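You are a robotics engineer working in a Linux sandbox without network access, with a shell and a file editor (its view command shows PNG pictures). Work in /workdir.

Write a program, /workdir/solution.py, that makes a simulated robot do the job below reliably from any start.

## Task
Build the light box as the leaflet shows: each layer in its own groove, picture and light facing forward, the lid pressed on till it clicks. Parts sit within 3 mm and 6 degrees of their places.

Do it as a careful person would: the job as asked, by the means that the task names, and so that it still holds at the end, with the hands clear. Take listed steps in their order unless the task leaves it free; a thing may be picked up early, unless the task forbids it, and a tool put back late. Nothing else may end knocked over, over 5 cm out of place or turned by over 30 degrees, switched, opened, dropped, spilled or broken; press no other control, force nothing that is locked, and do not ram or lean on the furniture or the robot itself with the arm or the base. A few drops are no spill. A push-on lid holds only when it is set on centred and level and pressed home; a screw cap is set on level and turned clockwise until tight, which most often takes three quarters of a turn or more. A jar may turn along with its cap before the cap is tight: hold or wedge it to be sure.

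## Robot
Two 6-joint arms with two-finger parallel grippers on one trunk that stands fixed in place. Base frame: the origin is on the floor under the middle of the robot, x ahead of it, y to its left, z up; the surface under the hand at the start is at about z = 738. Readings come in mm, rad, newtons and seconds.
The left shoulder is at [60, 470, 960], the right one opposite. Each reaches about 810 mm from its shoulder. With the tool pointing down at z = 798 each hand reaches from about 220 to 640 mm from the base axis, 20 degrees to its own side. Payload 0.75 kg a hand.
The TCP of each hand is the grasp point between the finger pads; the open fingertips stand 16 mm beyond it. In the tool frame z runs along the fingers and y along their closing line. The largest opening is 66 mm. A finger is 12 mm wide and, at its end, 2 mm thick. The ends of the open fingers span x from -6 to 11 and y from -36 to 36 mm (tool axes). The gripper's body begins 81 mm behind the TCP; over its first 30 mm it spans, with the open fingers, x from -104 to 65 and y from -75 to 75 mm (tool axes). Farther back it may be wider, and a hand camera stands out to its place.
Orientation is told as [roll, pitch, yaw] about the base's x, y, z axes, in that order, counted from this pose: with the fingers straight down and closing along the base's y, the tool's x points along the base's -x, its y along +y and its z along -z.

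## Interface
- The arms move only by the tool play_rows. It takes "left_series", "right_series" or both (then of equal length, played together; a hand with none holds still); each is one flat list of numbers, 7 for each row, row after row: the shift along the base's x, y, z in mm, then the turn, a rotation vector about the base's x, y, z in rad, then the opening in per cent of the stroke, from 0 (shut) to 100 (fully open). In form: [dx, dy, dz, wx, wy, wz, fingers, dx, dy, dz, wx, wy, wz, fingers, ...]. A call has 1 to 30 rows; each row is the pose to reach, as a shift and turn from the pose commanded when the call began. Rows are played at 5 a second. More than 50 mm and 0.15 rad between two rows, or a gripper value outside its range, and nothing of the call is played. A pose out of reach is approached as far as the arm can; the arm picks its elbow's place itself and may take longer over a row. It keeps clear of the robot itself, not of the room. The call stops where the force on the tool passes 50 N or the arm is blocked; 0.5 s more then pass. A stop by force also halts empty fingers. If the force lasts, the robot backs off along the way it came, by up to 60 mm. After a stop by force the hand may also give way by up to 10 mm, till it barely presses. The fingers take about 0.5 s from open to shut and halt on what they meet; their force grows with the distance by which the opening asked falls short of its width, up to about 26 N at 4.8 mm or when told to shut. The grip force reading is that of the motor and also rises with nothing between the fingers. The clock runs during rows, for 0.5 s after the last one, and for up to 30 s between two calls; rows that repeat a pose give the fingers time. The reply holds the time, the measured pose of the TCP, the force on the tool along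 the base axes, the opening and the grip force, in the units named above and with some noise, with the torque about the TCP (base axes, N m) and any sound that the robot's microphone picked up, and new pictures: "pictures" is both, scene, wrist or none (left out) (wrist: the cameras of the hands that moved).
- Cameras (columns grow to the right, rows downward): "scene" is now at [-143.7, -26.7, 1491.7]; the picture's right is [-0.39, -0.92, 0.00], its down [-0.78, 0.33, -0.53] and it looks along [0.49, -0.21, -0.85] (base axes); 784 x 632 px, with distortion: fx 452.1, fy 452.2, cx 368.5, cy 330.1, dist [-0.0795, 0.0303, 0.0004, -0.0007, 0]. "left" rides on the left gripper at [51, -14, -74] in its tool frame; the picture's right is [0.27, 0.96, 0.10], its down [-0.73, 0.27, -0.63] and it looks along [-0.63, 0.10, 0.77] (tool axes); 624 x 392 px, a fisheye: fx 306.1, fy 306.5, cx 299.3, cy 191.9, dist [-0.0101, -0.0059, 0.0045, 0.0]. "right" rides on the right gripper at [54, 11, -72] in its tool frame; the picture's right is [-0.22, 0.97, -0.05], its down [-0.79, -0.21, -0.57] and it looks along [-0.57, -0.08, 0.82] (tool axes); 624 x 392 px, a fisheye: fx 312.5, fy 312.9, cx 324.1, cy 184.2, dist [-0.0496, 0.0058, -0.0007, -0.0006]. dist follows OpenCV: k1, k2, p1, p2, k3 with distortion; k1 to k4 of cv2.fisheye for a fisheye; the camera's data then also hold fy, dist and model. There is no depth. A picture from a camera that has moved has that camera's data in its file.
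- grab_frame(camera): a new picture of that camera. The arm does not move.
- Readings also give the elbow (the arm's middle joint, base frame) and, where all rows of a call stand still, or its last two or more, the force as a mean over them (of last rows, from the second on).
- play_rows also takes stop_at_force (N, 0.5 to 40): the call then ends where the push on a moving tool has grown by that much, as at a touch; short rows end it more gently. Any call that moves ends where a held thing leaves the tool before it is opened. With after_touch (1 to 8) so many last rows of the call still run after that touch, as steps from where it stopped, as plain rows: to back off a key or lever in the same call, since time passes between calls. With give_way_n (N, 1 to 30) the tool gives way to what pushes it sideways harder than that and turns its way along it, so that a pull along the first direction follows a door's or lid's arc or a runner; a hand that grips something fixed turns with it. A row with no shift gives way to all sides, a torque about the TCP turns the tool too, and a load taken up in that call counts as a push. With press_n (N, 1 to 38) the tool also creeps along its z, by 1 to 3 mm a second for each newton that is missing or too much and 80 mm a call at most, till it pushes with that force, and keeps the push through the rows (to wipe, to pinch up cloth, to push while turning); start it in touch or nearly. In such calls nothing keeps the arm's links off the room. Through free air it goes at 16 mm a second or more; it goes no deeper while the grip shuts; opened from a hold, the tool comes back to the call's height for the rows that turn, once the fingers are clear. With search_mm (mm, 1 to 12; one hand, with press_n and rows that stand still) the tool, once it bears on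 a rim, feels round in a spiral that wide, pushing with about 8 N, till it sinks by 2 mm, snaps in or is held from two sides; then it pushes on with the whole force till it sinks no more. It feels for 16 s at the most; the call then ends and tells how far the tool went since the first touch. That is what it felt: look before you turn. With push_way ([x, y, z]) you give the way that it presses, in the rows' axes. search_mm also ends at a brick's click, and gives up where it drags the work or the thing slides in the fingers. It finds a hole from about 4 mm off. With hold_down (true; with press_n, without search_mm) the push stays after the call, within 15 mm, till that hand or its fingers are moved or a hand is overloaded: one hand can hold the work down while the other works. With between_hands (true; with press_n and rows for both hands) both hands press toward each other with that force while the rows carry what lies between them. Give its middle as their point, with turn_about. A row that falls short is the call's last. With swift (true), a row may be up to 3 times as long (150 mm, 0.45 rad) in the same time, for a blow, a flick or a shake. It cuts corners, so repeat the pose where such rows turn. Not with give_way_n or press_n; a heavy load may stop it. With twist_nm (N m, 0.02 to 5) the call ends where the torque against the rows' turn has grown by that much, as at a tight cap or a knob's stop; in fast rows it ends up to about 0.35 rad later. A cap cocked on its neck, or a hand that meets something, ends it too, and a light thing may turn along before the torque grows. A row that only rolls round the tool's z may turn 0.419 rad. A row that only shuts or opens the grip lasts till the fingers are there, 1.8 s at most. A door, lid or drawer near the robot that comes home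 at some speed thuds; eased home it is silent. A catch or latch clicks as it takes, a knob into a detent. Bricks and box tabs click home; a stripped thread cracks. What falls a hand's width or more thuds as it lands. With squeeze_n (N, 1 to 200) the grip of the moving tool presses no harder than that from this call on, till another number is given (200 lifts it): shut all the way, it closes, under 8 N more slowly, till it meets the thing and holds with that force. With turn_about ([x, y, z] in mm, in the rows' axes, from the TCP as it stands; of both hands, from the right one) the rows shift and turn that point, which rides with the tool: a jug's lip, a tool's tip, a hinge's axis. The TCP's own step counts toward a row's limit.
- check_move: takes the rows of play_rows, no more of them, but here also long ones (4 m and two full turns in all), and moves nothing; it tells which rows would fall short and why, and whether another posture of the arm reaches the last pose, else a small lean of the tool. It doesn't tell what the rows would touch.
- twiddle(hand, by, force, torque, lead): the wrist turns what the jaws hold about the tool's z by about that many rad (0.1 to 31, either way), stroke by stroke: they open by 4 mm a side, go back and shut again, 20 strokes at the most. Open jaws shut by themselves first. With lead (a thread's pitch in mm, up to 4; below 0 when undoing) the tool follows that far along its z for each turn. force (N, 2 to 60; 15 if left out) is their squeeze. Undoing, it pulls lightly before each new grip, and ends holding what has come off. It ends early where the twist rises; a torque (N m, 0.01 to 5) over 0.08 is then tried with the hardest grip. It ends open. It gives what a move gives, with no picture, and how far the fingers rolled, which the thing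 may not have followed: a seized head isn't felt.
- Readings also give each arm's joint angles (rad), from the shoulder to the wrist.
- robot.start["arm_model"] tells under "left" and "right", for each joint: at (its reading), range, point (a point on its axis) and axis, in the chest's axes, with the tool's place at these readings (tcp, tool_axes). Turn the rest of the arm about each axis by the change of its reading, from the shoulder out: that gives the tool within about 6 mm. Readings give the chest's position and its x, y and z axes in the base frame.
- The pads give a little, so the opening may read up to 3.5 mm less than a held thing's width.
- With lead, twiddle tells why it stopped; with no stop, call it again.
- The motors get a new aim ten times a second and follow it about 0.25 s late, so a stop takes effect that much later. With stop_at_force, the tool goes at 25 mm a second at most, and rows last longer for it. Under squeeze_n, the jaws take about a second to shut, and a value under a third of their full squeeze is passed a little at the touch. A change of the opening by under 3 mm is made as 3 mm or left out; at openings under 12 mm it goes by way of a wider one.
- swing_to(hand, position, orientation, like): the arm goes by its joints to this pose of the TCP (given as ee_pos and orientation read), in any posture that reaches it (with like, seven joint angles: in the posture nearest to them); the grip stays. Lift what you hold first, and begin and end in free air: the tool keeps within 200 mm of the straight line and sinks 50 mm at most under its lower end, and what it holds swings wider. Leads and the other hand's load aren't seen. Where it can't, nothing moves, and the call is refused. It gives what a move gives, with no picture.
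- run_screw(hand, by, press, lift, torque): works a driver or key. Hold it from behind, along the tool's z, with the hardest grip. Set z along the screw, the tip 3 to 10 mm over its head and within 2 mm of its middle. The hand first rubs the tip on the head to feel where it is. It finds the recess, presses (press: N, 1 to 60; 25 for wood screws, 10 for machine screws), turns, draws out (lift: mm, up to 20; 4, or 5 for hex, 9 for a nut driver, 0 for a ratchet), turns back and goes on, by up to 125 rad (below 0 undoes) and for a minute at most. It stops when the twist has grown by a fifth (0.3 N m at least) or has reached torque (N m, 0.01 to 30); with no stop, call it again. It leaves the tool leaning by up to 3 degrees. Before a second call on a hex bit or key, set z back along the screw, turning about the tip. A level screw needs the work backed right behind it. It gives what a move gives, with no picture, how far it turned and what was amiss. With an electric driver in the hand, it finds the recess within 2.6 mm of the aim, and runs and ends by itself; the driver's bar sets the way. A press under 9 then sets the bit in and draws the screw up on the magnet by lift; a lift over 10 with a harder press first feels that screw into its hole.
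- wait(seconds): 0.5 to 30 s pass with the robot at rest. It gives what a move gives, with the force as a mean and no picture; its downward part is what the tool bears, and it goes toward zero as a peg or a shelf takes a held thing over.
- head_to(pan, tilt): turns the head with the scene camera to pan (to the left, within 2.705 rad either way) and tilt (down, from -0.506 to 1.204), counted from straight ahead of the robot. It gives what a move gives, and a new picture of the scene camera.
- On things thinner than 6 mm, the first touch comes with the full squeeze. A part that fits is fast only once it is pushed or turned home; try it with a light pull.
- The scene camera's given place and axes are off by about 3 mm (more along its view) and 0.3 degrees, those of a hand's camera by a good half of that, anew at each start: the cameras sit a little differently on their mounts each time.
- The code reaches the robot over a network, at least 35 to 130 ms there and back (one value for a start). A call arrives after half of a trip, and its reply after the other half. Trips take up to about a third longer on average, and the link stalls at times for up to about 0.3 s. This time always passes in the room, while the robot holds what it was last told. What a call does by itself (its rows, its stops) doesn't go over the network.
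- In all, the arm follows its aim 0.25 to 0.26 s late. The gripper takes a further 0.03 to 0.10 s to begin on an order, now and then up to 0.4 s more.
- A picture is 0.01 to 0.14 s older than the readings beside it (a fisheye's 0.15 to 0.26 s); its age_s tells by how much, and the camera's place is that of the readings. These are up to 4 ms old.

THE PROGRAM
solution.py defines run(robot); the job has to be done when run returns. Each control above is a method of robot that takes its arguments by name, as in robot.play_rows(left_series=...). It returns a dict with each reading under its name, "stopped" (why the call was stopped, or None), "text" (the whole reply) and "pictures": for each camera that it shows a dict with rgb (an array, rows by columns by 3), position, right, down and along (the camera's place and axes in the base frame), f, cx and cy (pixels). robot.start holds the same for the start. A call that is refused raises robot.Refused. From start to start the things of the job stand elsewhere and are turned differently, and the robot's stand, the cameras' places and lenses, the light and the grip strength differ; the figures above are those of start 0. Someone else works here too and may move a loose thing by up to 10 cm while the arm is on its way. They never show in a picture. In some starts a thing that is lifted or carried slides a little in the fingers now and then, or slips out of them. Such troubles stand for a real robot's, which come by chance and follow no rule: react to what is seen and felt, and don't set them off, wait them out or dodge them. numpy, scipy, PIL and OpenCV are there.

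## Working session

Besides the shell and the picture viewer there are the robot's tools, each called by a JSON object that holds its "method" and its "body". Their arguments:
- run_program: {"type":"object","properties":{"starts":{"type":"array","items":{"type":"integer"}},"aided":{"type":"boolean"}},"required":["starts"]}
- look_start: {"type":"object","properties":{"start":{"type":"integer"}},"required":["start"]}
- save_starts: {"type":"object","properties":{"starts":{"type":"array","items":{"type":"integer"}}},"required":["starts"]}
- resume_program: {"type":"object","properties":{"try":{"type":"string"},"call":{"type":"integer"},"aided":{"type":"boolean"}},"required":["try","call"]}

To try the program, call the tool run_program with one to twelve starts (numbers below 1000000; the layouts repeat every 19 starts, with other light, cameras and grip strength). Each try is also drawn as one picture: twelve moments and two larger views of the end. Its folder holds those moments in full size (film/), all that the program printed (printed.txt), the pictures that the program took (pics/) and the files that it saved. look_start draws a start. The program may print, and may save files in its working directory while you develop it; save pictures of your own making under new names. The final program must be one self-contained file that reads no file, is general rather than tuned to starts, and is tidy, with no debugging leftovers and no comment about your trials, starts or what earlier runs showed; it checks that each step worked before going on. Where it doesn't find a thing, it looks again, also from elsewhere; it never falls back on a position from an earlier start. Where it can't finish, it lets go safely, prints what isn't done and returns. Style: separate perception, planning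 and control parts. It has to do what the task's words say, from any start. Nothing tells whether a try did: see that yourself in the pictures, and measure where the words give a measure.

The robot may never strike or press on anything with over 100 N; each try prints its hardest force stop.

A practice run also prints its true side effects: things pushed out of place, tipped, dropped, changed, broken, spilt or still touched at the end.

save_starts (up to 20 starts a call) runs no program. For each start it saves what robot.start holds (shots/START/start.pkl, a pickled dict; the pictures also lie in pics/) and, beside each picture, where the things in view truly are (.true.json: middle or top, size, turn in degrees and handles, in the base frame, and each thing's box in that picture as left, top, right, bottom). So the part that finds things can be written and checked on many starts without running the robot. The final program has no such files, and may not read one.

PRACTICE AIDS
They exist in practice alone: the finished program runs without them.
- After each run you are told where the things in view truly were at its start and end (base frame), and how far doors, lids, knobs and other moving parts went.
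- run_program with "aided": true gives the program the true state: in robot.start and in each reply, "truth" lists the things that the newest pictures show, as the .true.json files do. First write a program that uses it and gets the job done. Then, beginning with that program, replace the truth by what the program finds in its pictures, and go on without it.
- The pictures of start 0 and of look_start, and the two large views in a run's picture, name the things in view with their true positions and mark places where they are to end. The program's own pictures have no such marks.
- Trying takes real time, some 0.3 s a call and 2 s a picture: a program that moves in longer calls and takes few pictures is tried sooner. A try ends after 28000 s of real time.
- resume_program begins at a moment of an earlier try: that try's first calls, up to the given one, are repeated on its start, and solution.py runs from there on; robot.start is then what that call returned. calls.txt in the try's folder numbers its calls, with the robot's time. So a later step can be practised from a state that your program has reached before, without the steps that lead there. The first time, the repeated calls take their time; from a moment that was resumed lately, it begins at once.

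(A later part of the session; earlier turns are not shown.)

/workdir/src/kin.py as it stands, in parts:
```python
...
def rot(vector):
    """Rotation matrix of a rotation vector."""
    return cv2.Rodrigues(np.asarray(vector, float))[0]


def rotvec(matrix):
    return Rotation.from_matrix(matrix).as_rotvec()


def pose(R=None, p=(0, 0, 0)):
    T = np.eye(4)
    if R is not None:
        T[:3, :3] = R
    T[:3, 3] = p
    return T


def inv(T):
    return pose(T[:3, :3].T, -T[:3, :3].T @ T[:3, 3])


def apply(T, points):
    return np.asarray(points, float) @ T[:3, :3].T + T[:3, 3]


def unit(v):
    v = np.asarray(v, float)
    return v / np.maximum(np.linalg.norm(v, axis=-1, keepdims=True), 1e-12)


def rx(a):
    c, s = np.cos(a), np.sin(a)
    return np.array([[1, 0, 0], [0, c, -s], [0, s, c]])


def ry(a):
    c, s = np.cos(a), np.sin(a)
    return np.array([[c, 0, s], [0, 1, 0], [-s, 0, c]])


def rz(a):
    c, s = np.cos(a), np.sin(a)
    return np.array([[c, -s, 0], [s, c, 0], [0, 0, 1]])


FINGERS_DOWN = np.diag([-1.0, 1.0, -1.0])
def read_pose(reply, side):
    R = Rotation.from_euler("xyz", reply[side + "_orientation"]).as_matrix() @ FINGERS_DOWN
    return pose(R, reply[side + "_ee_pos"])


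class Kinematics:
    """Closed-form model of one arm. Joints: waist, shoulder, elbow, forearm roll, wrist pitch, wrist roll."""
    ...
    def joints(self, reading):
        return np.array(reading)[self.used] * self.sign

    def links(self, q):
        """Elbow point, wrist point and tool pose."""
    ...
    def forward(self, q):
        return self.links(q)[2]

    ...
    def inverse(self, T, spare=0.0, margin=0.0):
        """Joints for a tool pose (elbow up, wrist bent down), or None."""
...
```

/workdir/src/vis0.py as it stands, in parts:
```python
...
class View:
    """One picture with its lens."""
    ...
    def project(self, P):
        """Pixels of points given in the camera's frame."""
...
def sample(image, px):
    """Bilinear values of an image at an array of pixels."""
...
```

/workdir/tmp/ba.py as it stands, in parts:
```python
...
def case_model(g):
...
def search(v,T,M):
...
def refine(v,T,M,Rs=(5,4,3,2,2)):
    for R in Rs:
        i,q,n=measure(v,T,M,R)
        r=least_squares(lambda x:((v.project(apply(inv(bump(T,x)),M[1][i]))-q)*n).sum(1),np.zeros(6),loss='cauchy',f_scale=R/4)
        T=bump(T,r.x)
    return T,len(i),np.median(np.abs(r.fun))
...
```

```bash
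cd /workdir && cat > tmp/t3.py <<'E'
import sys,pickle
exec(open('src/kin.py').read())
from scipy.optimize import least_squares
np.set_printoptions(precision=2,suppress=True,linewidth=200)
def jac(k,q):
    T=k.forward(q);J=np.zeros((6,6))
    for j in range(6):
        d=np.zeros(6);d[j]=1e-5;U=k.forward(q+d);J[:3,j]=(U[:3,3]-T[:3,3])/1e-2;J[3:,j]=rotvec(U[:3,:3]@T[:3,:3].T)/1e-5
    return J
def grav(k,q):
    def pts(q):
        e,w,T=k.links(q);return np.array([e[2],w[2],T[2,2]*100,T[2,0]*100])
    return np.array([(pts(q+np.eye(6)[j]*1e-5)-pts(q))/1e-2 for j in range(6)])
for run in ['003_start0','003_start7']:
  L=pickle.load(open(f'runs/{run}/log.pkl','rb'))
  for h in ('right','left'):
    k=Kinematics(L[0]['r'],h);D=[l for l in L[1:] if l['side']==h]
    Q=np.array([k.inverse(read_pose(l['r'],h)) for l in D]);G=np.array([grav(k,q) for q in Q])
    tau=np.array([jac(k,q).T@np.r_[l['r'].get(h+'_mean force',l['r'][h+'_wrist_force']),l['r'][h+'_wrist_torque']] for q,l in zip(Q,D)])
    def err(x):
        QC=np.array([k.inverse(pose(l['cmd'][:3,:3]@rot(x[3:6]/1000),l['cmd'][:3,3]+np.clip(x[:3],-7,7))) for l in D])
        return (Q-QC)*1000
    f=lambda x:(err(x)-tau*x[6:12]+(G@x[12:16])*x[6:12]).ravel()
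    r=least_squares(f,np.r_[np.zeros(6),np.ones(6)*5,np.zeros(4)],loss='soft_l1')
    print(run,h,L[0]['r'][h+'_orientation'],'off',r.x[:6],'\n mrad/Nm',r.x[6:12],'grav',r.x[12:],'\n res',r.fun.reshape(-1,6).std(0),'\n tau',np.percentile(tau,10,axis=0),np.percentile(tau,90,axis=0),'\n err',np.percentile(err(r.x),10,axis=0),np.percentile(err(r.x),90,axis=0))
E
python3 tmp/t3.py
```

```text
003_start0 right [-0.002, 0.009, 0.0] off [  0.25  -0.39  72.92  -2.97 -15.57  -2.09] 
 mrad/Nm [ 1.01  7.26  1.75  5.17  0.39 76.46] grav [-20.74  11.79   9.6    1.07] 
 res [ 3.4  15.65  5.12  4.18  5.07  5.03] 
 tau [-0.68 -0.28 -3.48 -0.59 -2.83 -0.07] [1.09 2.08 4.35 0.35 3.06 0.04] 
 err [-3.84  5.15  0.28 -7.77 -9.89 -7.67] [ 5.03 44.61 15.38  2.36  3.44  7.55]
003_start0 left [-0.007, 0.033, -0.002] off [  0.96   0.37  20.79  -5.25 -16.2   -1.26] 
 mrad/Nm [ 2.4   6.15  2.61  2.05 -0.5  47.32] grav [-24.37  12.8   27.68   1.59] 
 res [ 4.44 12.99  5.8   3.77  4.78  3.84] 
 tau [-1.   -1.99 -4.09 -0.71 -2.82 -0.06] [1.45 3.04 3.94 0.84 1.96 0.07] 
 err [-4.38 -1.64 -0.77 -1.64 -7.69 -5.12] [ 5.44 35.51 21.4   8.89  3.86  3.97]
003_start7 right [-0.005, 0.009, 0.0] off [  1.09   0.16   5.5   -6.17 -17.43   0.15] 
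 mrad/Nm [ 0.66  2.06  1.54  4.43  0.26 37.06] grav [-48.14  25.58   3.16   3.89] 
 res [ 3.54 16.84  4.85  4.06  5.13  4.33] 
 tau [-0.89 -0.54 -4.62 -0.67 -3.24 -0.06] [1.03 2.29 5.23 0.42 3.46 0.03] 
 err [-3.67 -2.2  -1.47 -7.94 -6.98 -5.52] [ 5.74 36.14 21.13  2.76  6.23  6.49]
003_start7 left [-0.017, 0.031, 0.0] off [ -0.83   0.29 840.    -9.2  -16.96   0.13] 
 mrad/Nm [ 0.47  7.29  2.07  2.9   1.35 51.61] grav [-6.06  8.47  0.43  2.06] 
 res [ 2.33 11.55  5.63  4.23  4.28  3.33] 
 tau [-0.69 -1.65 -4.   -0.61 -2.8  -0.09] [1.43 2.54 2.92 0.51 1.75 0.04] 
 err [-2.63  5.75 -5.98 -5.24 -8.39 -6.48] [ 2.46 42.41 13.29  5.7   3.9   2.49]
```

```bash
cd /workdir && sed -i "s/,l\['r'\]\[h+'_wrist_torque'\]\]/,0,0,0]/; s/np.clip(x\[:3\],-7,7)/x[:3]/" tmp/t3.py && python3 tmp/t3.py
```

```text
003_start0 right [-0.002, 0.009, 0.0] off [  0.92  -0.25   4.6   -0.5  -18.09  -2.98] 
 mrad/Nm [ 0.87  3.88  1.68  3.09  0.19 22.25] grav [-25.34  13.53   7.4   11.18] 
 res [ 3.07 16.31  4.77  3.51  4.44  4.6 ] 
 tau [-0.72 -0.53 -3.45 -0.58 -2.63  0.  ] [1.17 2.17 4.31 0.34 2.94 0.  ] 
 err [-3.68 -1.93  0.59 -6.55 -6.8  -4.44] [ 4.67 39.89 17.3   2.97  5.61  9.3 ]
003_start0 left [-0.007, 0.033, -0.002] off [  1.3    0.44   6.74  -4.74 -16.93  -1.84] 
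 mrad/Nm [  2.19   5.72   2.62   1.26  -0.97 -16.83] grav [-27.46  13.8   31.25   2.22] 
 res [ 4.47 12.89  5.69  3.87  4.66  4.37] 
 tau [-1.   -2.25 -4.29 -0.62 -2.58  0.  ] [1.46 3.32 3.86 0.73 1.88 0.  ] 
 err [-4.64 -2.59 -0.37 -2.21 -7.4  -4.65] [ 5.53 34.68 21.71  8.04  4.58  4.39]
003_start7 right [-0.005, 0.009, 0.0] off [  1.16   0.23   5.29  -5.83 -17.45   0.64] 
 mrad/Nm [0.58 1.88 1.49 3.73 0.13 8.39] grav [-47.96  25.82   1.07   8.33] 
 res [ 3.54 16.85  5.    4.21  5.16  4.34] 
 tau [-1.01 -0.31 -4.37 -0.61 -3.12  0.  ] [1.01 2.08 5.24 0.34 3.48 0.  ] 
 err [-3.91 -2.88 -1.6  -8.08 -7.07 -5.38] [ 5.69 35.62 21.62  2.57  6.33  5.89]
003_start7 left [-0.017, 0.031, 0.0] off [ -0.5    0.48   5.1  -11.68 -18.64  -3.76] 
 mrad/Nm [  0.33   6.77   1.94  -0.66   0.43 -38.91] grav [-3.38  7.54 32.09 -2.73] 
 res [ 2.42 11.87  5.2   4.53  4.11  4.02] 
 tau [-0.69 -1.88 -4.04 -0.55 -2.8   0.  ] [1.55 2.84 2.88 0.55 1.53 0.  ] 
 err [-3.27  1.43 -6.55 -5.83 -5.98 -4.72] [ 2.26 39.57 11.38  4.78  5.49  4.44]
```

```bash
cd /workdir
cat > src/arm0.py <<'E'
import pickle
LOG=[]
BAND=np.array([3.5,16,6,3.5,4,4])*1e-3
class Arm:
    def __init__(s, robot, side):
        s.robot,s.side=robot,side; s.kin=Kinematics(robot.start,side)
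        s.grip=100; s.note(robot.start)
        s.aim=s.q-np.array([0,8,9,0,0,0])*1e-3
        s.sag=np.array([0,17,10,0,0,0])*1e-3
    def note(s,r):
        s.last=r; s.T=read_pose(r,s.side); q=s.kin.inverse(s.T,margin=-0.1)
        s.q=q if q is not None else s.kin.joints(r[s.side+'_joint angles'])
    def play(s,path,grip=None,tag='',**kw):
        grip=s.grip if grip is None else grip
        aims=[];aim=s.aim.copy();q=s.q.copy()
        for want in path:
            d=want-q; move=np.abs(d)>np.array([1,2,1.5,2.5,2.5,2.5])*1e-3
            aim=np.where(move,want-s.sag+np.sign(d)*BAND,aim); q=np.where(move,want,q); aims.append(aim)
        T0=s.kin.forward(s.aim);ser=[]
        for a in aims:
            T=s.kin.forward(a); ser+=[*(T[:3,3]-T0[:3,3]),*rotvec(T[:3,:3]@T0[:3,:3].T),grip]
        r=s.robot.play_rows(**{s.side+'_series':[float(x) for x in ser]},**kw)
        s.note(r); s.aim=aim; s.grip=grip
        s.sag=s.sag+(s.q-q)
        W=s.kin.forward(path[-1])
        x=[l for l in r['text'].split('\n') if not l.startswith(('left_','right_','chest','head','time','right joints allow','left joints allow'))]
        LOG.append(dict(side=s.side,cmd=s.kin.forward(aim),r=r,want=path[-1],aim=aim,q=s.q,tag=tag))
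        print(len(LOG)-1,tag,'e',(s.T[:3,3]-W[:3,3]).round(1),'dq',((s.q-path[-1])*1000).round().astype(int),'F',np.round(r[s.side+'_wrist_force']).astype(int),'g',r[s.side+'_grip_width'],r[s.side+'_grasp_force'],x or '')
        if r['stopped'] or 'out of reach' in r['text']:
            s.aim=s.q.copy(); s.sag=np.array([0,17,10,0,0,0])*1e-3
        return r
    def goto(s,T,grip=None,**kw):
        q0,q1=s.q,s.kin.inverse(T)
        if q1 is None: raise Exception('unreachable')
        n=1
        while True:
            Q=[q0+(q1-q0)*i/n for i in range(n+1)];P=[s.kin.forward(q) for q in Q]
            if all(np.linalg.norm(a[:3,3]-b[:3,3])<24 and np.linalg.norm(rotvec(a[:3,:3].T@b[:3,:3]))<0.09 for a,b in zip(P,P[1:])): break
            n+=1
        Q=Q[1:]
        while len(Q)>30: s.play(Q[:30],grip); Q=Q[30:]
        return s.play(Q,grip,**kw)
    def line(s,T,grip=None,step=10,**kw):
        d=T[:3,3]-s.T[:3,3]; w=rotvec(T[:3,:3]@s.T[:3,:3].T)
        n=min(30,max(2,int(np.ceil(max(np.linalg.norm(d)/step,np.linalg.norm(w)/0.06)))))
        return s.play([s.kin.inverse(pose(rot(w*i/n)@s.T[:3,:3],s.T[:3,3]+d*i/n)) for i in range(1,n+1)],grip,**kw)
    def settle(s,T,n=4):
        for i in range(n):
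            if np.linalg.norm(T[:3,3]-s.T[:3,3])<0.9: break
            s.line(T,tag='settle')
    def look(s,tag='look',cam=None):
        r=s.robot.grab_frame(camera=cam or s.side)
        LOG.append(dict(side=s.side,r={**s.last,**r},tag=tag,q=s.q));return r
def save():
    pickle.dump(LOG,open('log.pkl','wb'))
def truth(r,name):
    t=r['truth']
    if isinstance(t,dict): t=t.get('things',t)
    for o in t:
        if o['name']==name: return o
def toolR(yaw,lean,roll=0):
    return rz(np.radians(yaw)+np.pi)@FINGERS_DOWN@rx(np.radians(roll))@ry(np.radians(lean))
def up(z): return pose(p=(0,0,z))
E
cat > src/run3.py <<'E'
def run(robot):
    LOG.append(dict(side='right',cmd=None,r=robot.start,tag=''))
    c=truth(robot.start,'light box case')
    C=pose(rz(np.radians(c['yaw']+90)),[c['centre'][0],c['centre'][1],c['foot_top_z'][0]])
    A=Arm(robot,'right')
    def fix(T): return pose(rot(np.radians([-.6,0,1.1]))@T[:3,:3],T[:3,3]-[0,-2.5,3])
    try:
        for name,lean,off,u in (('light panel',40,35,29.5),('night sky layer',20,0,16.1),('hill layer',35,20,4.6),('fir tree layer',50,45,-6.8),('stag layer',35,35,-18.2),('clear pane',35,20,-29.7)):
            o=truth(robot.start,name)
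            P=pose(rz(np.radians((o['yaw']+180)%180-90)),o['centre'])
            G=pose(toolR(90,lean),[0,-off,50+2])
            A.goto(fix(up(70)@P@G),100,tag='over');A.look(name+' over')
            A.line(fix(up(25)@P@G),40,tag='near');A.settle(fix(up(25)@P@G),2)
            A.line(fix(P@G),40,tag='at');A.settle(fix(P@G))
            A.play([A.q]*4,0,tag='close');A.look(name+' held')
            A.line(fix(up(25)@P@G),tag='lift',step=5)
            A.line(fix(up(140)@P@G),tag='lift',step=15)
            S=C@pose(p=[u,0,58.5])
            A.goto(fix(up(130)@S@G),tag='carry')
            A.line(fix(up(113)@S@G),tag='hover');A.settle(fix(up(113)@S@G))
            r=A.look(name+' hover');t=truth(r,name);print(t)
            d=np.zeros(3)
            if t:
                d=(up(113)@S)[:3,3]-t['centre'];print('off',C[:3,:3].T@d)
            S=pose(p=d)@S
            A.line(fix(up(108)@S@G),tag='hover');A.settle(fix(up(108)@S@G))
            for z in (104,100,96,90,80,60,40,20,10):
                A.line(fix(up(z)@S@G),tag=f'down{z}',step=4)
                if z in (90,10): r=A.look(name+f' {z}');print(truth(r,name))
            A.play([A.q]*4,20,tag='open')
            A.line(fix(up(70)@S@G),tag='up');A.play([A.q]*3,100);r=A.look(name+' done');print(truth(r,name),truth(r,'light box case'))
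    finally: save()
E
cat src/kin.py src/arm0.py src/run3.py > solution.py
```

```text
(no output)
```

{"method": "run_program", "body": {"starts": [0], "aided": true}}

```text
start 0: the program ran to its end; ended at 291 s after 230 calls; force stops 4, the hardest at 50 N; side effects: lb firs is still touched; picture: runs/004_start0/film.png
truly, at the start (base frame, mm): fir tree layer middle [327.0, -45.0, 797.0], turned -104.0 degrees; light panel middle [515.0, -53.0, 797.0], turned 81.0 degrees; stag layer middle [452.0, 41.0, 797.0], turned -105.0 degrees; hill layer middle [435.0, -448.0, 797.0], turned -105.0 degrees; clear pane middle [237.0, -397.0, 797.0], turned -105.0 degrees; night sky layer middle [304.0, -532.0, 797.0], turned -105.0 degrees; light box lid middle [278.0, -233.0, 761.0], turned 84.0 degrees; light box case middle [408.0, -254.0, 803.0], turned -105.0 degrees; light box leaflet middle [634.0, -509.0, 875.0], turned -99.0 degrees; grey project board middle [366.0, -243.0, 751.0], turned -105.0 degrees; hand wheel middle [646.0, 620.0, 774.0], turned 167.0 degrees; top plate middle [620.0, 481.0, 760.0], turned -105.0 degrees; press parts board middle [699.0, 523.0, 756.0], turned -105.0 degrees; black thumb nut middle [730.0, 594.0, 754.0], turned -105.0 degrees; pressure block middle [711.0, 394.0, 758.0], turned -63.0 degrees
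truly, at the end (base frame, mm): fir tree layer middle [400.0, -248.0, 887.0], turned -80.0 degrees; light panel middle [409.0, -254.0, 808.0], turned 87.0 degrees; stag layer middle [403.0, -254.0, 880.0], turned -115.0 degrees; hill layer middle [386.0, -252.0, 815.0], turned -93.0 degrees; clear pane middle [351.0, -252.0, 825.0], turned -83.0 degrees; night sky layer middle [397.0, -253.0, 812.0], turned -93.0 degrees; light box lid middle [282.0, -210.0, 761.0], turned 84.0 degrees; light box case middle [380.0, -252.0, 813.0], turned -93.0 degrees; grey project board middle [371.0, -220.0, 751.0], turned -104.0 degrees; light box leaflet middle [634.0, -509.0, 875.0], turned -99.0 degrees; hand wheel middle [646.0, 620.0, 774.0], turned 167.0 degrees; top plate middle [620.0, 481.0, 760.0], turned -105.0 degrees; press parts board middle [699.0, 523.0, 756.0], turned -105.0 degrees; black thumb nut middle [730.0, 594.0, 754.0], turned -105.0 degrees; pressure block middle [711.0, 394.0, 758.0], turned -63.0 degrees
hardest at 50 N']
212 settle e [ 0.9 -1.3 -0.5] dq [ -5  -1   4   5  -5 -10] F [13  4  0] g 1.2 25.6 ['stops so far: 4, the hardest at 50 N']
213 settle e [-1.6  0.7  0.3] dq [ 6 -5  3 -6 -2 13] F [ 3  0 -8] g 1.2 26.3 ['stops so far: 4, the hardest at 50 N']
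214 settle e [-0.7  0.5 -1. ] dq [ 1  1  3  4 -2 -5] F [-10  -3  -1] g 1.2 26.3 ['stops so far: 4, the hardest at 50 N']
215 settle e [ 1.4 -0.2  0.2] dq [-2  2 -1  4 -2 -2] F [-11  -1  -2] g 1.2 25.8 ['stops so far: 4, the hardest at 50 N']
216 down104 e [0.4 0.3 1.9] dq [ 1 -2 -5 -4  4  3] F [ 0 -1  5] g 1.2 25.6 ['stops so far: 4, the hardest at 50 N']
217 down100 e [-0.3 -1.   0.3] dq [-4 -3  4  5  1 -8] F [-1  0  6] g 0.9 26.1 ['stops so far: 4, the hardest at 50 N']
218 down96 e [ 0.3  0.2 -1.3] dq [-1  3  3  7 -4 -7] F [-4 -1  6] g 1.2 26.1 ['stops so far: 4, the hardest at 50 N']
219 down90 e [0.8 1.6 1.6] dq [ 5 -3 -2  1 -6  6] F [0 0 7] g 1.2 26.0 ['stops so far: 4, the hardest at 50 N']
{'name': 'clear pane', 'centre': [380.0, -235.0, 905.0], 'size': [134.0, 2.0, 100.0], 'yaw': -104.0, 'tilt': 14, 'foot_top_z': [842.0, 968.0]}
221 down80 e [2.5 1.3 6.1] dq [  0  -7 -11   3   6   7] F [ 0  2 14] g 0.9 26.8 ['stops so far: 4, the hardest at 50 N']
222 down60 e [-1.3  0.1  0.9] dq [ 1 -5  3  0  2  4] F [ 0  2 15] g 0.9 26.2 ['stops so far: 4, the hardest at 50 N']
223 down40 e [-0.3  1.5 -0.4] dq [  2   3   1  10   0 -12] F [ 0  3 14] g 1.2 25.9 ['stops so far: 4, the hardest at 50 N']
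224 down20 e [-1.2  2.4  2.7] dq [ 7 -8  0 -1  2 -6] F [ 0  5 16] g 1.6 26.1 ['stops so far: 4, the hardest at 50 N']
225 down10 e [0.9 3.  5.1] dq [  7 -12  -2   6  -1  -4] F [-2  7 23] g 1.6 25.4 ['stops so far: 4, the hardest at 50 N']
{'name': 'clear pane', 'centre': [368.0, -239.0, 824.0], 'size': [134.0, 2.0, 100.0], 'yaw': -98.0, 'tilt': 16, 'foot_top_z': [772.0, 876.0]}
227 open e [ 1.7 -4.4 -3.8] dq [-11   9   2   0  -7 -10] F [ 0  4 19] g 13.3 0.1 ['stops so far: 4, the hardest at 50 N']
228 up e [ -3.2  -5.1 -13.4] dq [ -3  25   8 -28  -1  21] F [ 0  0 -9] g 13.3 0.0 ['stops so far: 4, the hardest at 50 N']
229  e [-0.1 -0.2  0. ] dq [ 0  1 -2 -3  3 -1] F [-4 -1 -1] g 66.0 0.1 ['stops so far: 4, the hardest at 50 N']
{'name': 'clear pane', 'centre': [351.0, -252.0, 825.0], 'size': [134.0, 2.0, 100.0], 'yaw': -83.0, 'tilt': 17, 'foot_top_z': [773.0, 878.0]} {'name': 'light box case', 'centre': [380.0, -252.0, 813.0], 'size': [150.0, 84.0, 112.0], 'yaw': -93.0, 'tilt': 17, 'foot_top_z': [747.0, 879.0]}
```

```bash
cd /workdir; d=$(ls -d runs/* | tail -1); sed -e "s/'size': \[[^]]*\], //g; s/, 'box': \[[^]]*\]//g; s/'name': //g; s/\.0\([],]\)/\1/g; s/  */ /g" $d/printed.txt | head -75
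```

```text
1 over e [-1.7 1.2 -1.8] dq [ 5 -1 6 -4 -8 -1] F [-13 -8 1] g 66.0 0.1 
3 near e [ 1.8 -1.3 2.2] dq [-5 -1 -4 2 6 -4] F [2 0 5] g 26.0 0.1 
4 settle e [-0.6 1.6 -0.7] dq [ 2 2 2 9 -4 1] F [2 0 4] g 26.0 0.1 
5 settle e [ 0.8 -1.4 -1.4] dq [-2 4 -6 -9 7 10] F [-8 -5 1] g 26.0 0.0 
6 at e [-1.6 1. 0.1] dq [ 3 -3 6 6 -3 -13] F [3 1 5] g 26.0 0.0 
7 settle e [ 2.9 -1.7 -0.1] dq [-4 2 -5 -5 -1 6] F [-13 -8 3] g 26.0 0.1 
8 settle e [-1.8 1.9 -2. ] dq [ 3 6 -5 0 7 2] F [ 6 2 -4] g 26.0 0.1 
9 settle e [ 1.3 -1. -3.3] dq [-2 6 1 5 -6 -6] F [14 8 -6] g 26.0 0.0 
10 settle e [-3.4 -1.9 -5.4] dq [-1 5 7 -3 8 7] F [ 8 5 -8] g 26.0 0.0 
11 close e [-0.9 1.2 0.2] dq [ 4 -1 -1 -6 -1 5] F [15 7 -1] g 5.0 25.7 
13 lift e [ 1.5 -2.8 -0.2] dq [ -6 -2 5 6 -2 -11] F [ 0 2 -9] g 5.0 25.6 
14 lift e [-0.1 1.3 0.1] dq [ 2 0 1 2 -5 0] F [ 2 0 -8] g 5.0 26.1 
15 carry e [0.9 1.5 8.6] dq [ 5 -15 -10 -5 3 4] F [13 1 -1] g 5.0 25.7 
16 hover e [-0.1 -1.2 0.4] dq [-3 -4 4 1 -2 4] F [0 0 5] g 5.0 26.1 
17 settle e [ 0.5 0.1 -0.2] dq [ -1 0 2 6 -4 -11] F [-10 -3 0] g 5.0 26.0 
{'light panel', 'centre': [440, -258, 925], 'yaw': 76, 'tilt': 1, 'foot_top_z': [873, 977]}
off [-2.44490262 -4.41850614 -6.5 ]
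19 hover e [ 0.1 -0.4 -0.1] dq [-1 1 -2 -3 3 5] F [0 1 5] g 5.0 26.0 
20 down104 e [ 0.5 -1.5 0.1] dq [-3 -1 0 -3 0 5] F [ 2 -1 4] g 5.0 25.7 
21 down100 e [-0.4 1.2 1. ] dq [ 2 -1 -2 1 4 -2] F [ 1 -1 5] g 5.0 26.1 
22 down96 e [0.6 1.1 0.6] dq [ 0 3 -4 5 5 -5] F [ 1 -1 4] g 5.0 25.9 
23 down90 e [ 0.4 -0.6 0.1] dq [-1 -3 3 1 -6 -1] F [0 0 5] g 5.0 25.6 
{'light panel', 'centre': [436, -262, 896], 'yaw': 75, 'tilt': 1, 'foot_top_z': [845, 947]}
25 down80 e [-0. -0.7 0.9] dq [ 0 -5 3 -3 -5 7] F [ 2 -1 6] g 5.0 26.3 
26 down60 e [-0.1 -0.3 -1.7] dq [-1 5 -1 -1 1 3] F [-1 -2 4] g 5.0 25.5 
27 down40 e [-0.2 -0.2 0.4] dq [-1 0 -1 -1 4 -1] F [2 0 5] g 5.0 26.1 
28 down20 e [-0.3 0.8 0.2] dq [ 2 -2 4 7 -5 -7] F [ 3 -2 6] g 5.0 26.3 
29 down10 e [0.6 0.3 5.7] dq [ -2 -13 -2 -4 10 3] F [-2 -2 13] g 4.7 26.0 
{'light panel', 'centre': [436, -261, 821], 'yaw': 75, 'tilt': 1, 'foot_top_z': [770, 873]}
31 open e [0.1 0.2 0.2] dq [ 1 -1 0 0 -1 8] F [ 2 -2 2] g 12.7 0.1 
32 up e [-0. 0.3 -6.8] dq [ 2 18 -1 0 -4 -5] F [ 2 0 -8] g 12.7 0.1 
33 e [0.2 0.5 1. ] dq [ 3 0 -8 -13 6 14] F [ 1 -1 -8] g 65.7 0.1 
{'light panel', 'centre': [437, -261, 807], 'yaw': 75, 'tilt': 0, 'foot_top_z': [757, 857]} {'light box case', 'centre': [408, -254, 803], 'yaw': -105, 'tilt': 0, 'foot_top_z': [747, 859]}
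35 over e [0.6 0.4 2.4] dq [ -3 -13 5 9 -5 -15] F [11 -5 -3] g 65.7 0.1 
37 near e [-0.8 -1.2 -1.4] dq [-4 8 -3 -4 3 -3] F [1 0 7] g 26.7 0.1 
38 settle e [-0.2 0. -1. ] dq [-1 1 3 2 -5 3] F [ 9 -5 -5] g 26.7 0.1 
39 settle e [1.3 1.3 1. ] dq [ 3 -1 -1 7 1 -3] F [ 0 1 -8] g 26.7 0.0 
40 at e [-0.9 -0.6 -2.3] dq [ -6 7 3 6 -6 -12] F [1 0 6] g 26.7 0.1 
41 settle e [-0.5 0.4 1.2] dq [ 4 -6 0 -7 4 12] F [ 1 -1 -9] g 26.7 0.1 
42 settle e [ 0.6 -0.5 -0.2] dq [-1 4 -3 0 1 -2] F [-8 5 3] g 26.7 0.1 
43 close e [ 1. -0.5 -0. ] dq [-1 1 -1 2 -3 -6] F [-4 3 4] g 1.9 25.7 
45 lift e [-1.5 0.5 1.6] dq [ 1 -8 2 -5 7 6] F [ 1 -2 -10] g 1.9 25.5 
46 lift e [ 1.1 0.4 -1.6] dq [ 5 6 0 -2 -5 3] F [ 1 -2 -9] g 1.9 26.6 
47 carry e [-1. -0.2 -1.2] dq [ 1 1 2 -1 3 5] F [-10 -5 -1] g 1.9 26.1 
48 hover e [0.4 3.9 1.3] dq [ 5 5 -10 8 4 -5] F [0 1 5] g 1.9 25.9 
49 settle e [-0.2 -3.6 -2.7] dq [-4 -2 10 -8 -6 2] F [14 6 0] g 1.9 26.3 
50 settle e [0.1 0.6 1.2] dq [ 1 -2 -1 1 0 5] F [ 0 0 -7] g 1.9 26.2 
51 settle e [-0.6 0.9 1.8] dq [ 1 -3 -2 2 3 2] F [ 2 0 -7] g 1.9 25.7 
52 settle e [-0.5 -0. -0.6] dq [-1 -2 6 6 -6 -8] F [2 2 4] g 1.9 26.1 
{'night sky layer', 'centre': [422, -260, 918], 'yaw': -104, 'tilt': 0, 'foot_top_z': [868, 969]}
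off [1.02412416 2.17208833 0.5 ]
54 hover e [-1.1 0.3 2. ] dq [ 2 -5 0 0 4 11] F [-11 -7 -2] g 1.9 26.2 
55 settle e [ 0.6 -0.6 -0.7] dq [ 1 3 -3 -7 2 -2] F [-10 -4 -1] g 1.9 25.7 
56 settle e [ 0.9 -0.8 -0.9] dq [-4 3 0 3 -1 -6] F [12 6 -1] g 1.9 26.0 
57 settle e [-0.8 0.7 -2.6] dq [ 1 2 6 4 -7 -1] F [ 4 1 -4] g 1.9 26.0 
58 settle e [ 0.5 -0.6 -0.1] dq [-3 3 -3 3 5 -2] F [ 2 2 -7] g 1.9 26.2 
59 down104 e [0.2 1.2 2.1] dq [ 5 -3 -4 -6 1 -1] F [13 5 0] g 1.9 25.9 
60 down100 e [ 0.9 -1. 1.4] dq [-4 -2 -1 2 1 -3] F [0 1 6] g 1.9 25.7 
61 down96 e [-0.6 0.6 0.7] dq [ 0 -5 6 6 -7 1] F [ 0 -1 5] g 1.9 26.0 
62 down90 e [-1.2 0.6 0. ] dq [ 2 -2 3 2 0 0] F [1 0 6] g 1.9 26.4 
{'night sky layer', 'centre': [423, -257, 896], 'yaw': -104, 'tilt': 1, 'foot_top_z': [846, 947]}
64 down80 e [ 0.1 -0.2 0.2] dq [-1 3 -6 -2 10 -1] F [0 2 5] g 1.9 25.8 
65 down60 e [ 0.7 -0.4 -0.1] dq [-1 0 1 0 -4 1] F [1 1 6] g 1.9 25.7 
66 down40 e [-0.1 0.3 -0.8] dq [ 1 2 -1 -2 0 2] F [-3 -1 3] g 1.9 25.6 
67 down20 e [0.1 0. 1.3] dq [-1 -2 -2 0 4 1] F [1 1 6] g 1.9 26.1 
68 down10 e [0.1 0. 0.4] dq [ 0 -1 0 1 1 1] F [1 1 6] g 1.9 25.7 
{'night sky layer', 'centre': [424, -259, 817], 'yaw': -104, 'tilt': 0, 'foot_top_z': [766, 867]}
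70 open e [-0.1 0.5 0.1] dq [-1 0 0 7 0 -6] F [4 1 1] g 12.7 0.1 
71 up e [-2.1 1.3 -4. ] dq [ 9 3 8 -10 -11 12] F [ 1 0 -8] g 13.0 0.0 
72 e [ 0.6 -0.5 1.6] dq [ 1 -1 -7 -10 8 10] F [ 1 0 -8] g 65.7 0.0 
{'night sky layer', 'centre': [424, -258, 807], 'yaw': -104, 'tilt': 0, 'foot_top_z': [757, 857]} {'light box case', 'centre': [408, -254, 803], 'yaw': -105, 'tilt': 0, 'foot_top_z': [747, 859]}
74 over e [-0.3 -2. 1.6] dq [ -7 -6 4 5 -2 -12] F [12 -2 -4] g 65.7 0.1 
76 near e [ 1.9 -1. -0.9] dq [-2 7 -7 2 0 -2] F [ 2 -2 5] g 26.7 0.1 
77 settle e [ 0.4 0.7 -1.9] dq [ 1 6 0 6 -3 -6] F [12 -4 -5] g 26.7 0.0 
78 settle e [-0.6 0.3 1.3] dq [ 2 -7 4 -3 -3 4] F [11 -3 -7] g 26.7 0.0 
```

```bash
cd /workdir; d=runs/004_start0; sed -e "s/'size': \[[^]]*\], //g; s/, 'box': \[[^]]*\]//g; s/'name': //g; s/\.0\([],]\)/\1/g; s/  */ /g; s/dq \[[^]]*\]//" $d/printed.txt | sed -n '92,148p' | grep -v settle | cut -c1-330
cat > tmp/mont.py <<'E'
import pickle,sys,cv2,numpy as np,re
L=pickle.load(open(sys.argv[1]+'/log.pkl','rb'));ims=[]
for i,l in enumerate(L):
    for c,p in l['r'].get('pictures',{}).items():
        if c!='scene' and re.search(sys.argv[2],f"#{i} {l['tag']}"):
            im=np.ascontiguousarray(p['rgb'][...,::-1]);cv2.putText(im,f"{i} {l['tag']}",(10,20),0,.6,(0,255,255),2);ims.append(im)
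n=int(sys.argv[3]) if len(sys.argv)>3 else 3
while len(ims)%n: ims.append(ims[0]*0)
cv2.imwrite('tmp/a.png',np.vstack([np.hstack(ims[j:j+n]) for j in range(0,len(ims),n)]))
E
python3 tmp/mont.py $d 'hover|(night|hill|pane$|pane ).*over'
```

```text
95 hover e [-0.7 -0.8 -0.4]  F [-4 -2 3] g 1.9 25.4 
100 down104 e [-0.3 0.5 2.3]  F [ 1 -2 6] g 1.9 26.0 
101 down100 e [ 0.9 0.3 -0.3]  F [-2 0 4] g 1.9 26.0 
102 down96 e [ 0.2 -0.6 -1.1]  F [4 0 5] g 1.9 25.6 
103 down90 e [0.2 1.2 1. ]  F [ 0 -1 5] g 1.9 26.1 
{'hill layer', 'centre': [413, -254, 896], 'yaw': -104, 'tilt': 0, 'foot_top_z': [846, 947]}
105 down80 e [-0.2 0.1 2.6]  F [0 1 8] g 1.9 26.1 
106 down60 e [ 0.9 -0.2 -1. ]  F [1 1 6] g 1.9 25.5 
107 down40 e [-0.2 0.6 -0.7]  F [1 1 6] g 1.9 26.1 
108 down20 e [-0.7 -0.1 2. ]  F [1 2 7] g 1.9 26.2 
109 down10 e [-0.3 0.6 -1.1]  F [1 0 7] g 1.9 25.8 
{'hill layer', 'centre': [413, -256, 814], 'yaw': -104, 'tilt': 0, 'foot_top_z': [764, 865]}
111 open e [-0.9 -0.1 -0.3]  F [1 0 1] g 13.0 0.1 
112 up e [ 0.8 -0.8 -1.7]  F [ 1 2 -9] g 13.0 0.1 
113 e [ 0.5 -0.1 2.3]  F [ 8 2 -5] g 66.0 0.0 
{'hill layer', 'centre': [413, -256, 807], 'yaw': -104, 'tilt': 0, 'foot_top_z': [757, 857]} {'light box case', 'centre': [408, -254, 803], 'yaw': -105, 'tilt': 0, 'foot_top_z': [747, 859]}
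115 over e [ 0.1 -1.1 -3. ]  F [3 0 4] g 66.0 0.1 
117 near e [ 1. -0.3 3. ]  F [-1 2 4] g 27.0 0.1 
120 at e [-0.1 0.7 -1. ]  F [0 1 5] g 27.0 0.1 
125 close e [-0.5 -0.2 0.1]  F [ 6 7 -2] g 1.9 26.2 
127 lift e [-0.3 1.3 -0.1]  F [ 1 -1 -8] g 1.9 25.6 
128 lift e [-0.7 -2.1 0.7]  F [ 1 2 -7] g 1.9 25.8 
129 carry e [2.1 0.9 2.1]  F [13 2 -2] g 1.9 25.7 
130 hover e [ 0. -1.5 0.7]  F [1 0 6] g 1.9 26.3 
{'fir tree layer', 'centre': [403, -251, 919], 'yaw': -104, 'tilt': 3, 'foot_top_z': [866, 972]}
off [-1.19391373 -1.60368225 -0.5 ]
135 hover e [ 1.3 -0.2 0.3]  F [0 0 6] g 1.9 26.1 
137 down104 e [-0.8 1.4 -0. ]  F [-2 -2 5] g 1.9 26.1 
138 down100 e [ 0.8 -1.9 0.5]  F [0 0 6] g 1.9 25.8 
139 down96 e [0.7 0.3 3.4]  F [ 2 -3 10] g 1.9 26.1 
140 down90 e [1.1 3.3 7.5]  F [-4 1 16] g 1.9 25.7 
{'fir tree layer', 'centre': [402, -253, 900], 'yaw': -104, 'tilt': 7, 'foot_top_z': [843, 958]}
142 down80 e [ 4.2 2.6 10.7]  F [ 0 3 26] g 1.9 26.2 
143 down60 e [ 7.8 4.3 23.8]  F [ 2 7 48] g 1.9 25.8 
144 down40 e [ 1.1 2.8 21.8]  F [-3 2 0] g 0.0 21.1 ['stops so far: 1, the hardest at 50 N', 'stopped in row 8 (right hand): the force on the tool passed its limit at 50 N (the readings are from after the stop); the commanded pose is now the measured one']
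145 down20 e [13.8 9.5 37. ]  F [-8 5 37] g 0.0 21.2 ['stops so far: 1, the hardest at 50 N']
146 down10 e [13.1 11.4 47.4]  F [-3 3 2] g 0.0 20.8 ['stops so far: 2, the hardest at 50 N', 'stopped in row 6 (right hand): the force on the tool passed its limit at 50 N (the readings are from after the stop); the commanded pose is now the measured one']
{'fir tree layer', 'centre': [408, -248, 877], 'yaw': -98, 'tilt': 24, 'foot_top_z': [804, 950]}
148 open e [0.3 0.7 1.3]  F [ 2 -2 2] g 13.0 0.2 ['stops so far: 2, the hardest at 50 N']
149 up e [ 4.8 -3.4 3.7]  F [ 1 1 -10] g 13.0 0.1 ['stops so far: 2, the hardest at 50 N']
150 e [-0.7 -0.5 -0.8]  F [-1 -1 0] g 66.0 0.0 ['stops so far: 2, the hardest at 50 N']
{'fir tree layer', 'centre': [406, -247, 879], 'yaw': -102, 'tilt': 25, 'foot_top_z': [805, 952]} {'light box case', 'centre': [408, -254, 803], 'yaw': -105, 'tilt': 0, 'foot_top_z': [747, 859]}
152 over e [-2.6 -0.6 -6.6]  F [-10 -12 0] g 66.0 0.0 ['stops so far: 2, the hardest at 50 N']
```

View /workdir/tmp/a.png

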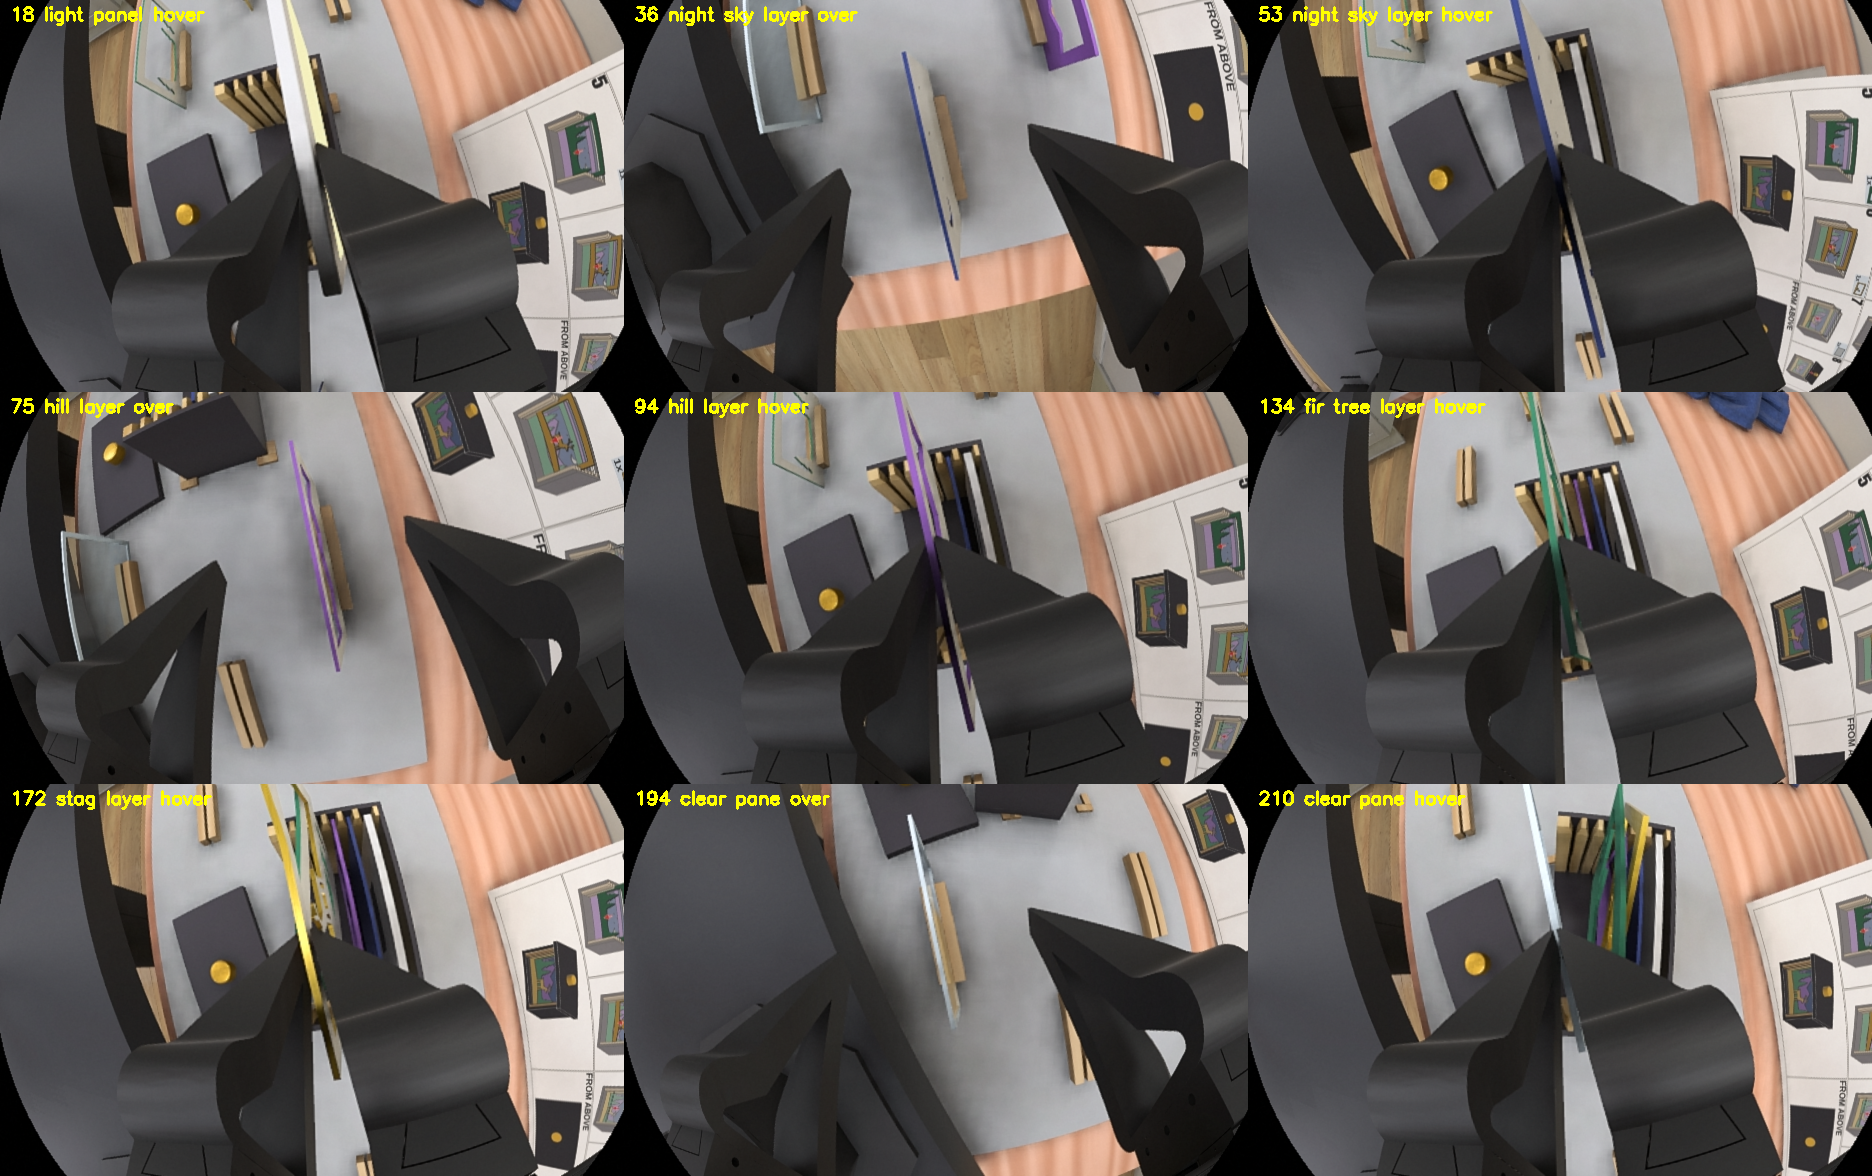

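```bash
cd /workdir
cat > tmp/t4.py <<'E'
exec(open('tmp/ba.py').read().split("if __name__")[0])
g={'W': 75.0, 'D': 41.77, 'H': 110.98, 't': 3.78, 'tb': 3.48, 'ri': 62.89, 'ri2': 61.09, 'rh': 111.38, 'tap': 7.67, 'g0': -29.68, 'pitch': 11.45, 'op': 7.83, 'gw': 3.1, 'gp': 29.53, 'opp': 11.24, 'gwp': 6.51, 'fl': 8.67, 'rf': -42.08, 'rb': 38.16}
L=pickle.load(open('runs/002_start0/log.pkl','rb'));C=pose(rz(np.radians(-15)),(408,-253.5,747));M=case_model(g);ims=[]
for i,u,s in ((6,32.8,1),(6,-28.1,1),(3,32.8,1),(5,32.8,-1),(15,32.8,-1),(13,32.8,1),(11,-42,1),(13,-42,-1)):
    v=View(L[i]['r']['pictures']['right']);T,n,e=refine(v,search(v,inv(C)@v.told,M),M)
    vv,ww=np.meshgrid(np.arange(56,78,.1),np.arange(116,56,-.1))
    uu=u+np.clip((ww-103.7)/7.67,0,1)*2.36*(u>-40)
    im=sample(v.rgb,v.project(apply(inv(T),np.stack([uu,vv*s,ww],-1))));im=((im/255.)**.6*255).astype(np.uint8)[...,::-1].copy()
    for x in (61,67,71.3,75): im[::6,int((x-56)*10)]=(255,0,0)
    for z in (111.3,103.7,90): im[int((116-z)*10),::6]=(255,0,0)
    ims.append(im)
cv2.imwrite('tmp/a.png',np.hstack(ims))
E
python3 tmp/t4.py
cat > src/run4.py <<'E'
def lookat(A,eye,target,mount):
    z=unit(np.array(target)-eye);best=None
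    for a in np.radians(np.arange(-40,41,10)):
        x=unit(np.cross(z,[0,0,1]));R=np.column_stack([x,np.cross(z,x),z])@rz(a)
        T=pose(R,eye)@inv(mount)
        if A.kin.inverse(T,8,.1) is not None and (best is None or abs(T[2,1])<abs(best[2,1])): best=T
    return best
def run(robot):
    LOG.append(dict(side='right',cmd=None,r=robot.start,tag=''))
    c=truth(robot.start,'light box case')
    C=pose(rz(np.radians(c['yaw']+90)),[c['centre'][0],c['centre'][1],c['foot_top_z'][0]])
    A=Arm(robot,'right');B=Arm(robot,'left')
    mount=inv(B.T)@View(robot.start['pictures']['left']).told
    def fix(T): return pose(rot(np.radians([-.6,0,1.1]))@T[:3,:3],T[:3,3]-[0,-2.5,3])
    try:
        B.goto(lookat(B,apply(C,[-200,190,270]),apply(C,[0,0,60]),mount));B.look('obs empty')
        for name,lean,off,u in (('hill layer',35,20,4.6),('clear pane',35,20,-29.7)):
            o=truth(robot.start,name)
            P=pose(rz(np.radians((o['yaw']+180)%180-90)),o['centre'])
            G=pose(toolR(90,lean),[0,-off,50+2])
            A.goto(fix(up(50)@P@G),60,tag='over')
            A.line(fix(P@G),40,tag='at')
            A.play([A.q]*3,0,tag='close')
            A.line(fix(up(140)@P@G),tag='lift',step=15)
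            S=C@pose(p=[u,0,58.5])
            A.goto(fix(up(130)@S@G),tag='carry')
            A.line(fix(up(113)@S@G),tag='hover')
            r=A.look(name+' hover');B.look(name+' obs');B.look(name+' scene','scene');t=truth(r,name);print(t)
            for z in (104,96,10):
                A.line(fix(up(z)@S@G),tag=f'down{z}',step=5,stop_at_force=8)
            A.play([A.q]*3,20,tag='open')
            A.line(fix(up(90)@S@G),tag='up')
        o=truth(robot.start,'light box lid')
        P=pose(rz(np.radians((o['yaw']+180)%180-90)),[*o['centre'][:2],o['foot_top_z'][0]])
        G=pose(toolR(90,30),[0,-4,30])
        A.goto(fix(up(130)@P@G),100);A.line(fix(up(70)@P@G),100);A.look('lid over')
        A.line(fix(P@G),70,step=5,stop_at_force=8);A.play([A.q]*4,0,tag='close');A.look('lid held')
        A.line(fix(up(150)@P@G),tag='lift',step=15);A.look('lid lifted');B.look('lid obs0')
        for k,(rr,p) in enumerate(((rot([0.8,.5,0]),[-90,60,280]),(rot([0.5,.9,0]),[-70,70,280]),(rot([0.3,.3,0]),[-80,70,290]))):
            A.goto(fix(C@pose(rr,p)@G))
            B.goto(lookat(B,apply(C,[-200,190,270]),apply(C,np.array(p)-[0,0,40]),mount));B.look(f'lid under{k}')
        B.goto(lookat(B,apply(C,[-200,190,230]),apply(C,[0,0,50]),mount))
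        A.goto(fix(C@up(150)@G));A.line(fix(C@up(120)@G));r=A.look('lid hover');B.look('lid obs');print(truth(r,'light box lid'))
        for z in (114,111,108,105,102,98,94,90):
            r=A.line(fix(C@up(z)@G),tag=f'down{z}',step=2)
        r=B.look('lid obs down');print(truth(r,'light box lid'),truth(r,'light box case'))
        A.play([A.q]*3,70,tag='open');A.line(fix(C@up(200)@G));r=B.look('lid obs end');print(truth(r,'light box lid'),truth(r,'light box case'))
    finally: save()
E
cat src/kin.py src/vis0.py src/arm0.py src/run4.py > solution.py
```

```text
(no output)
```

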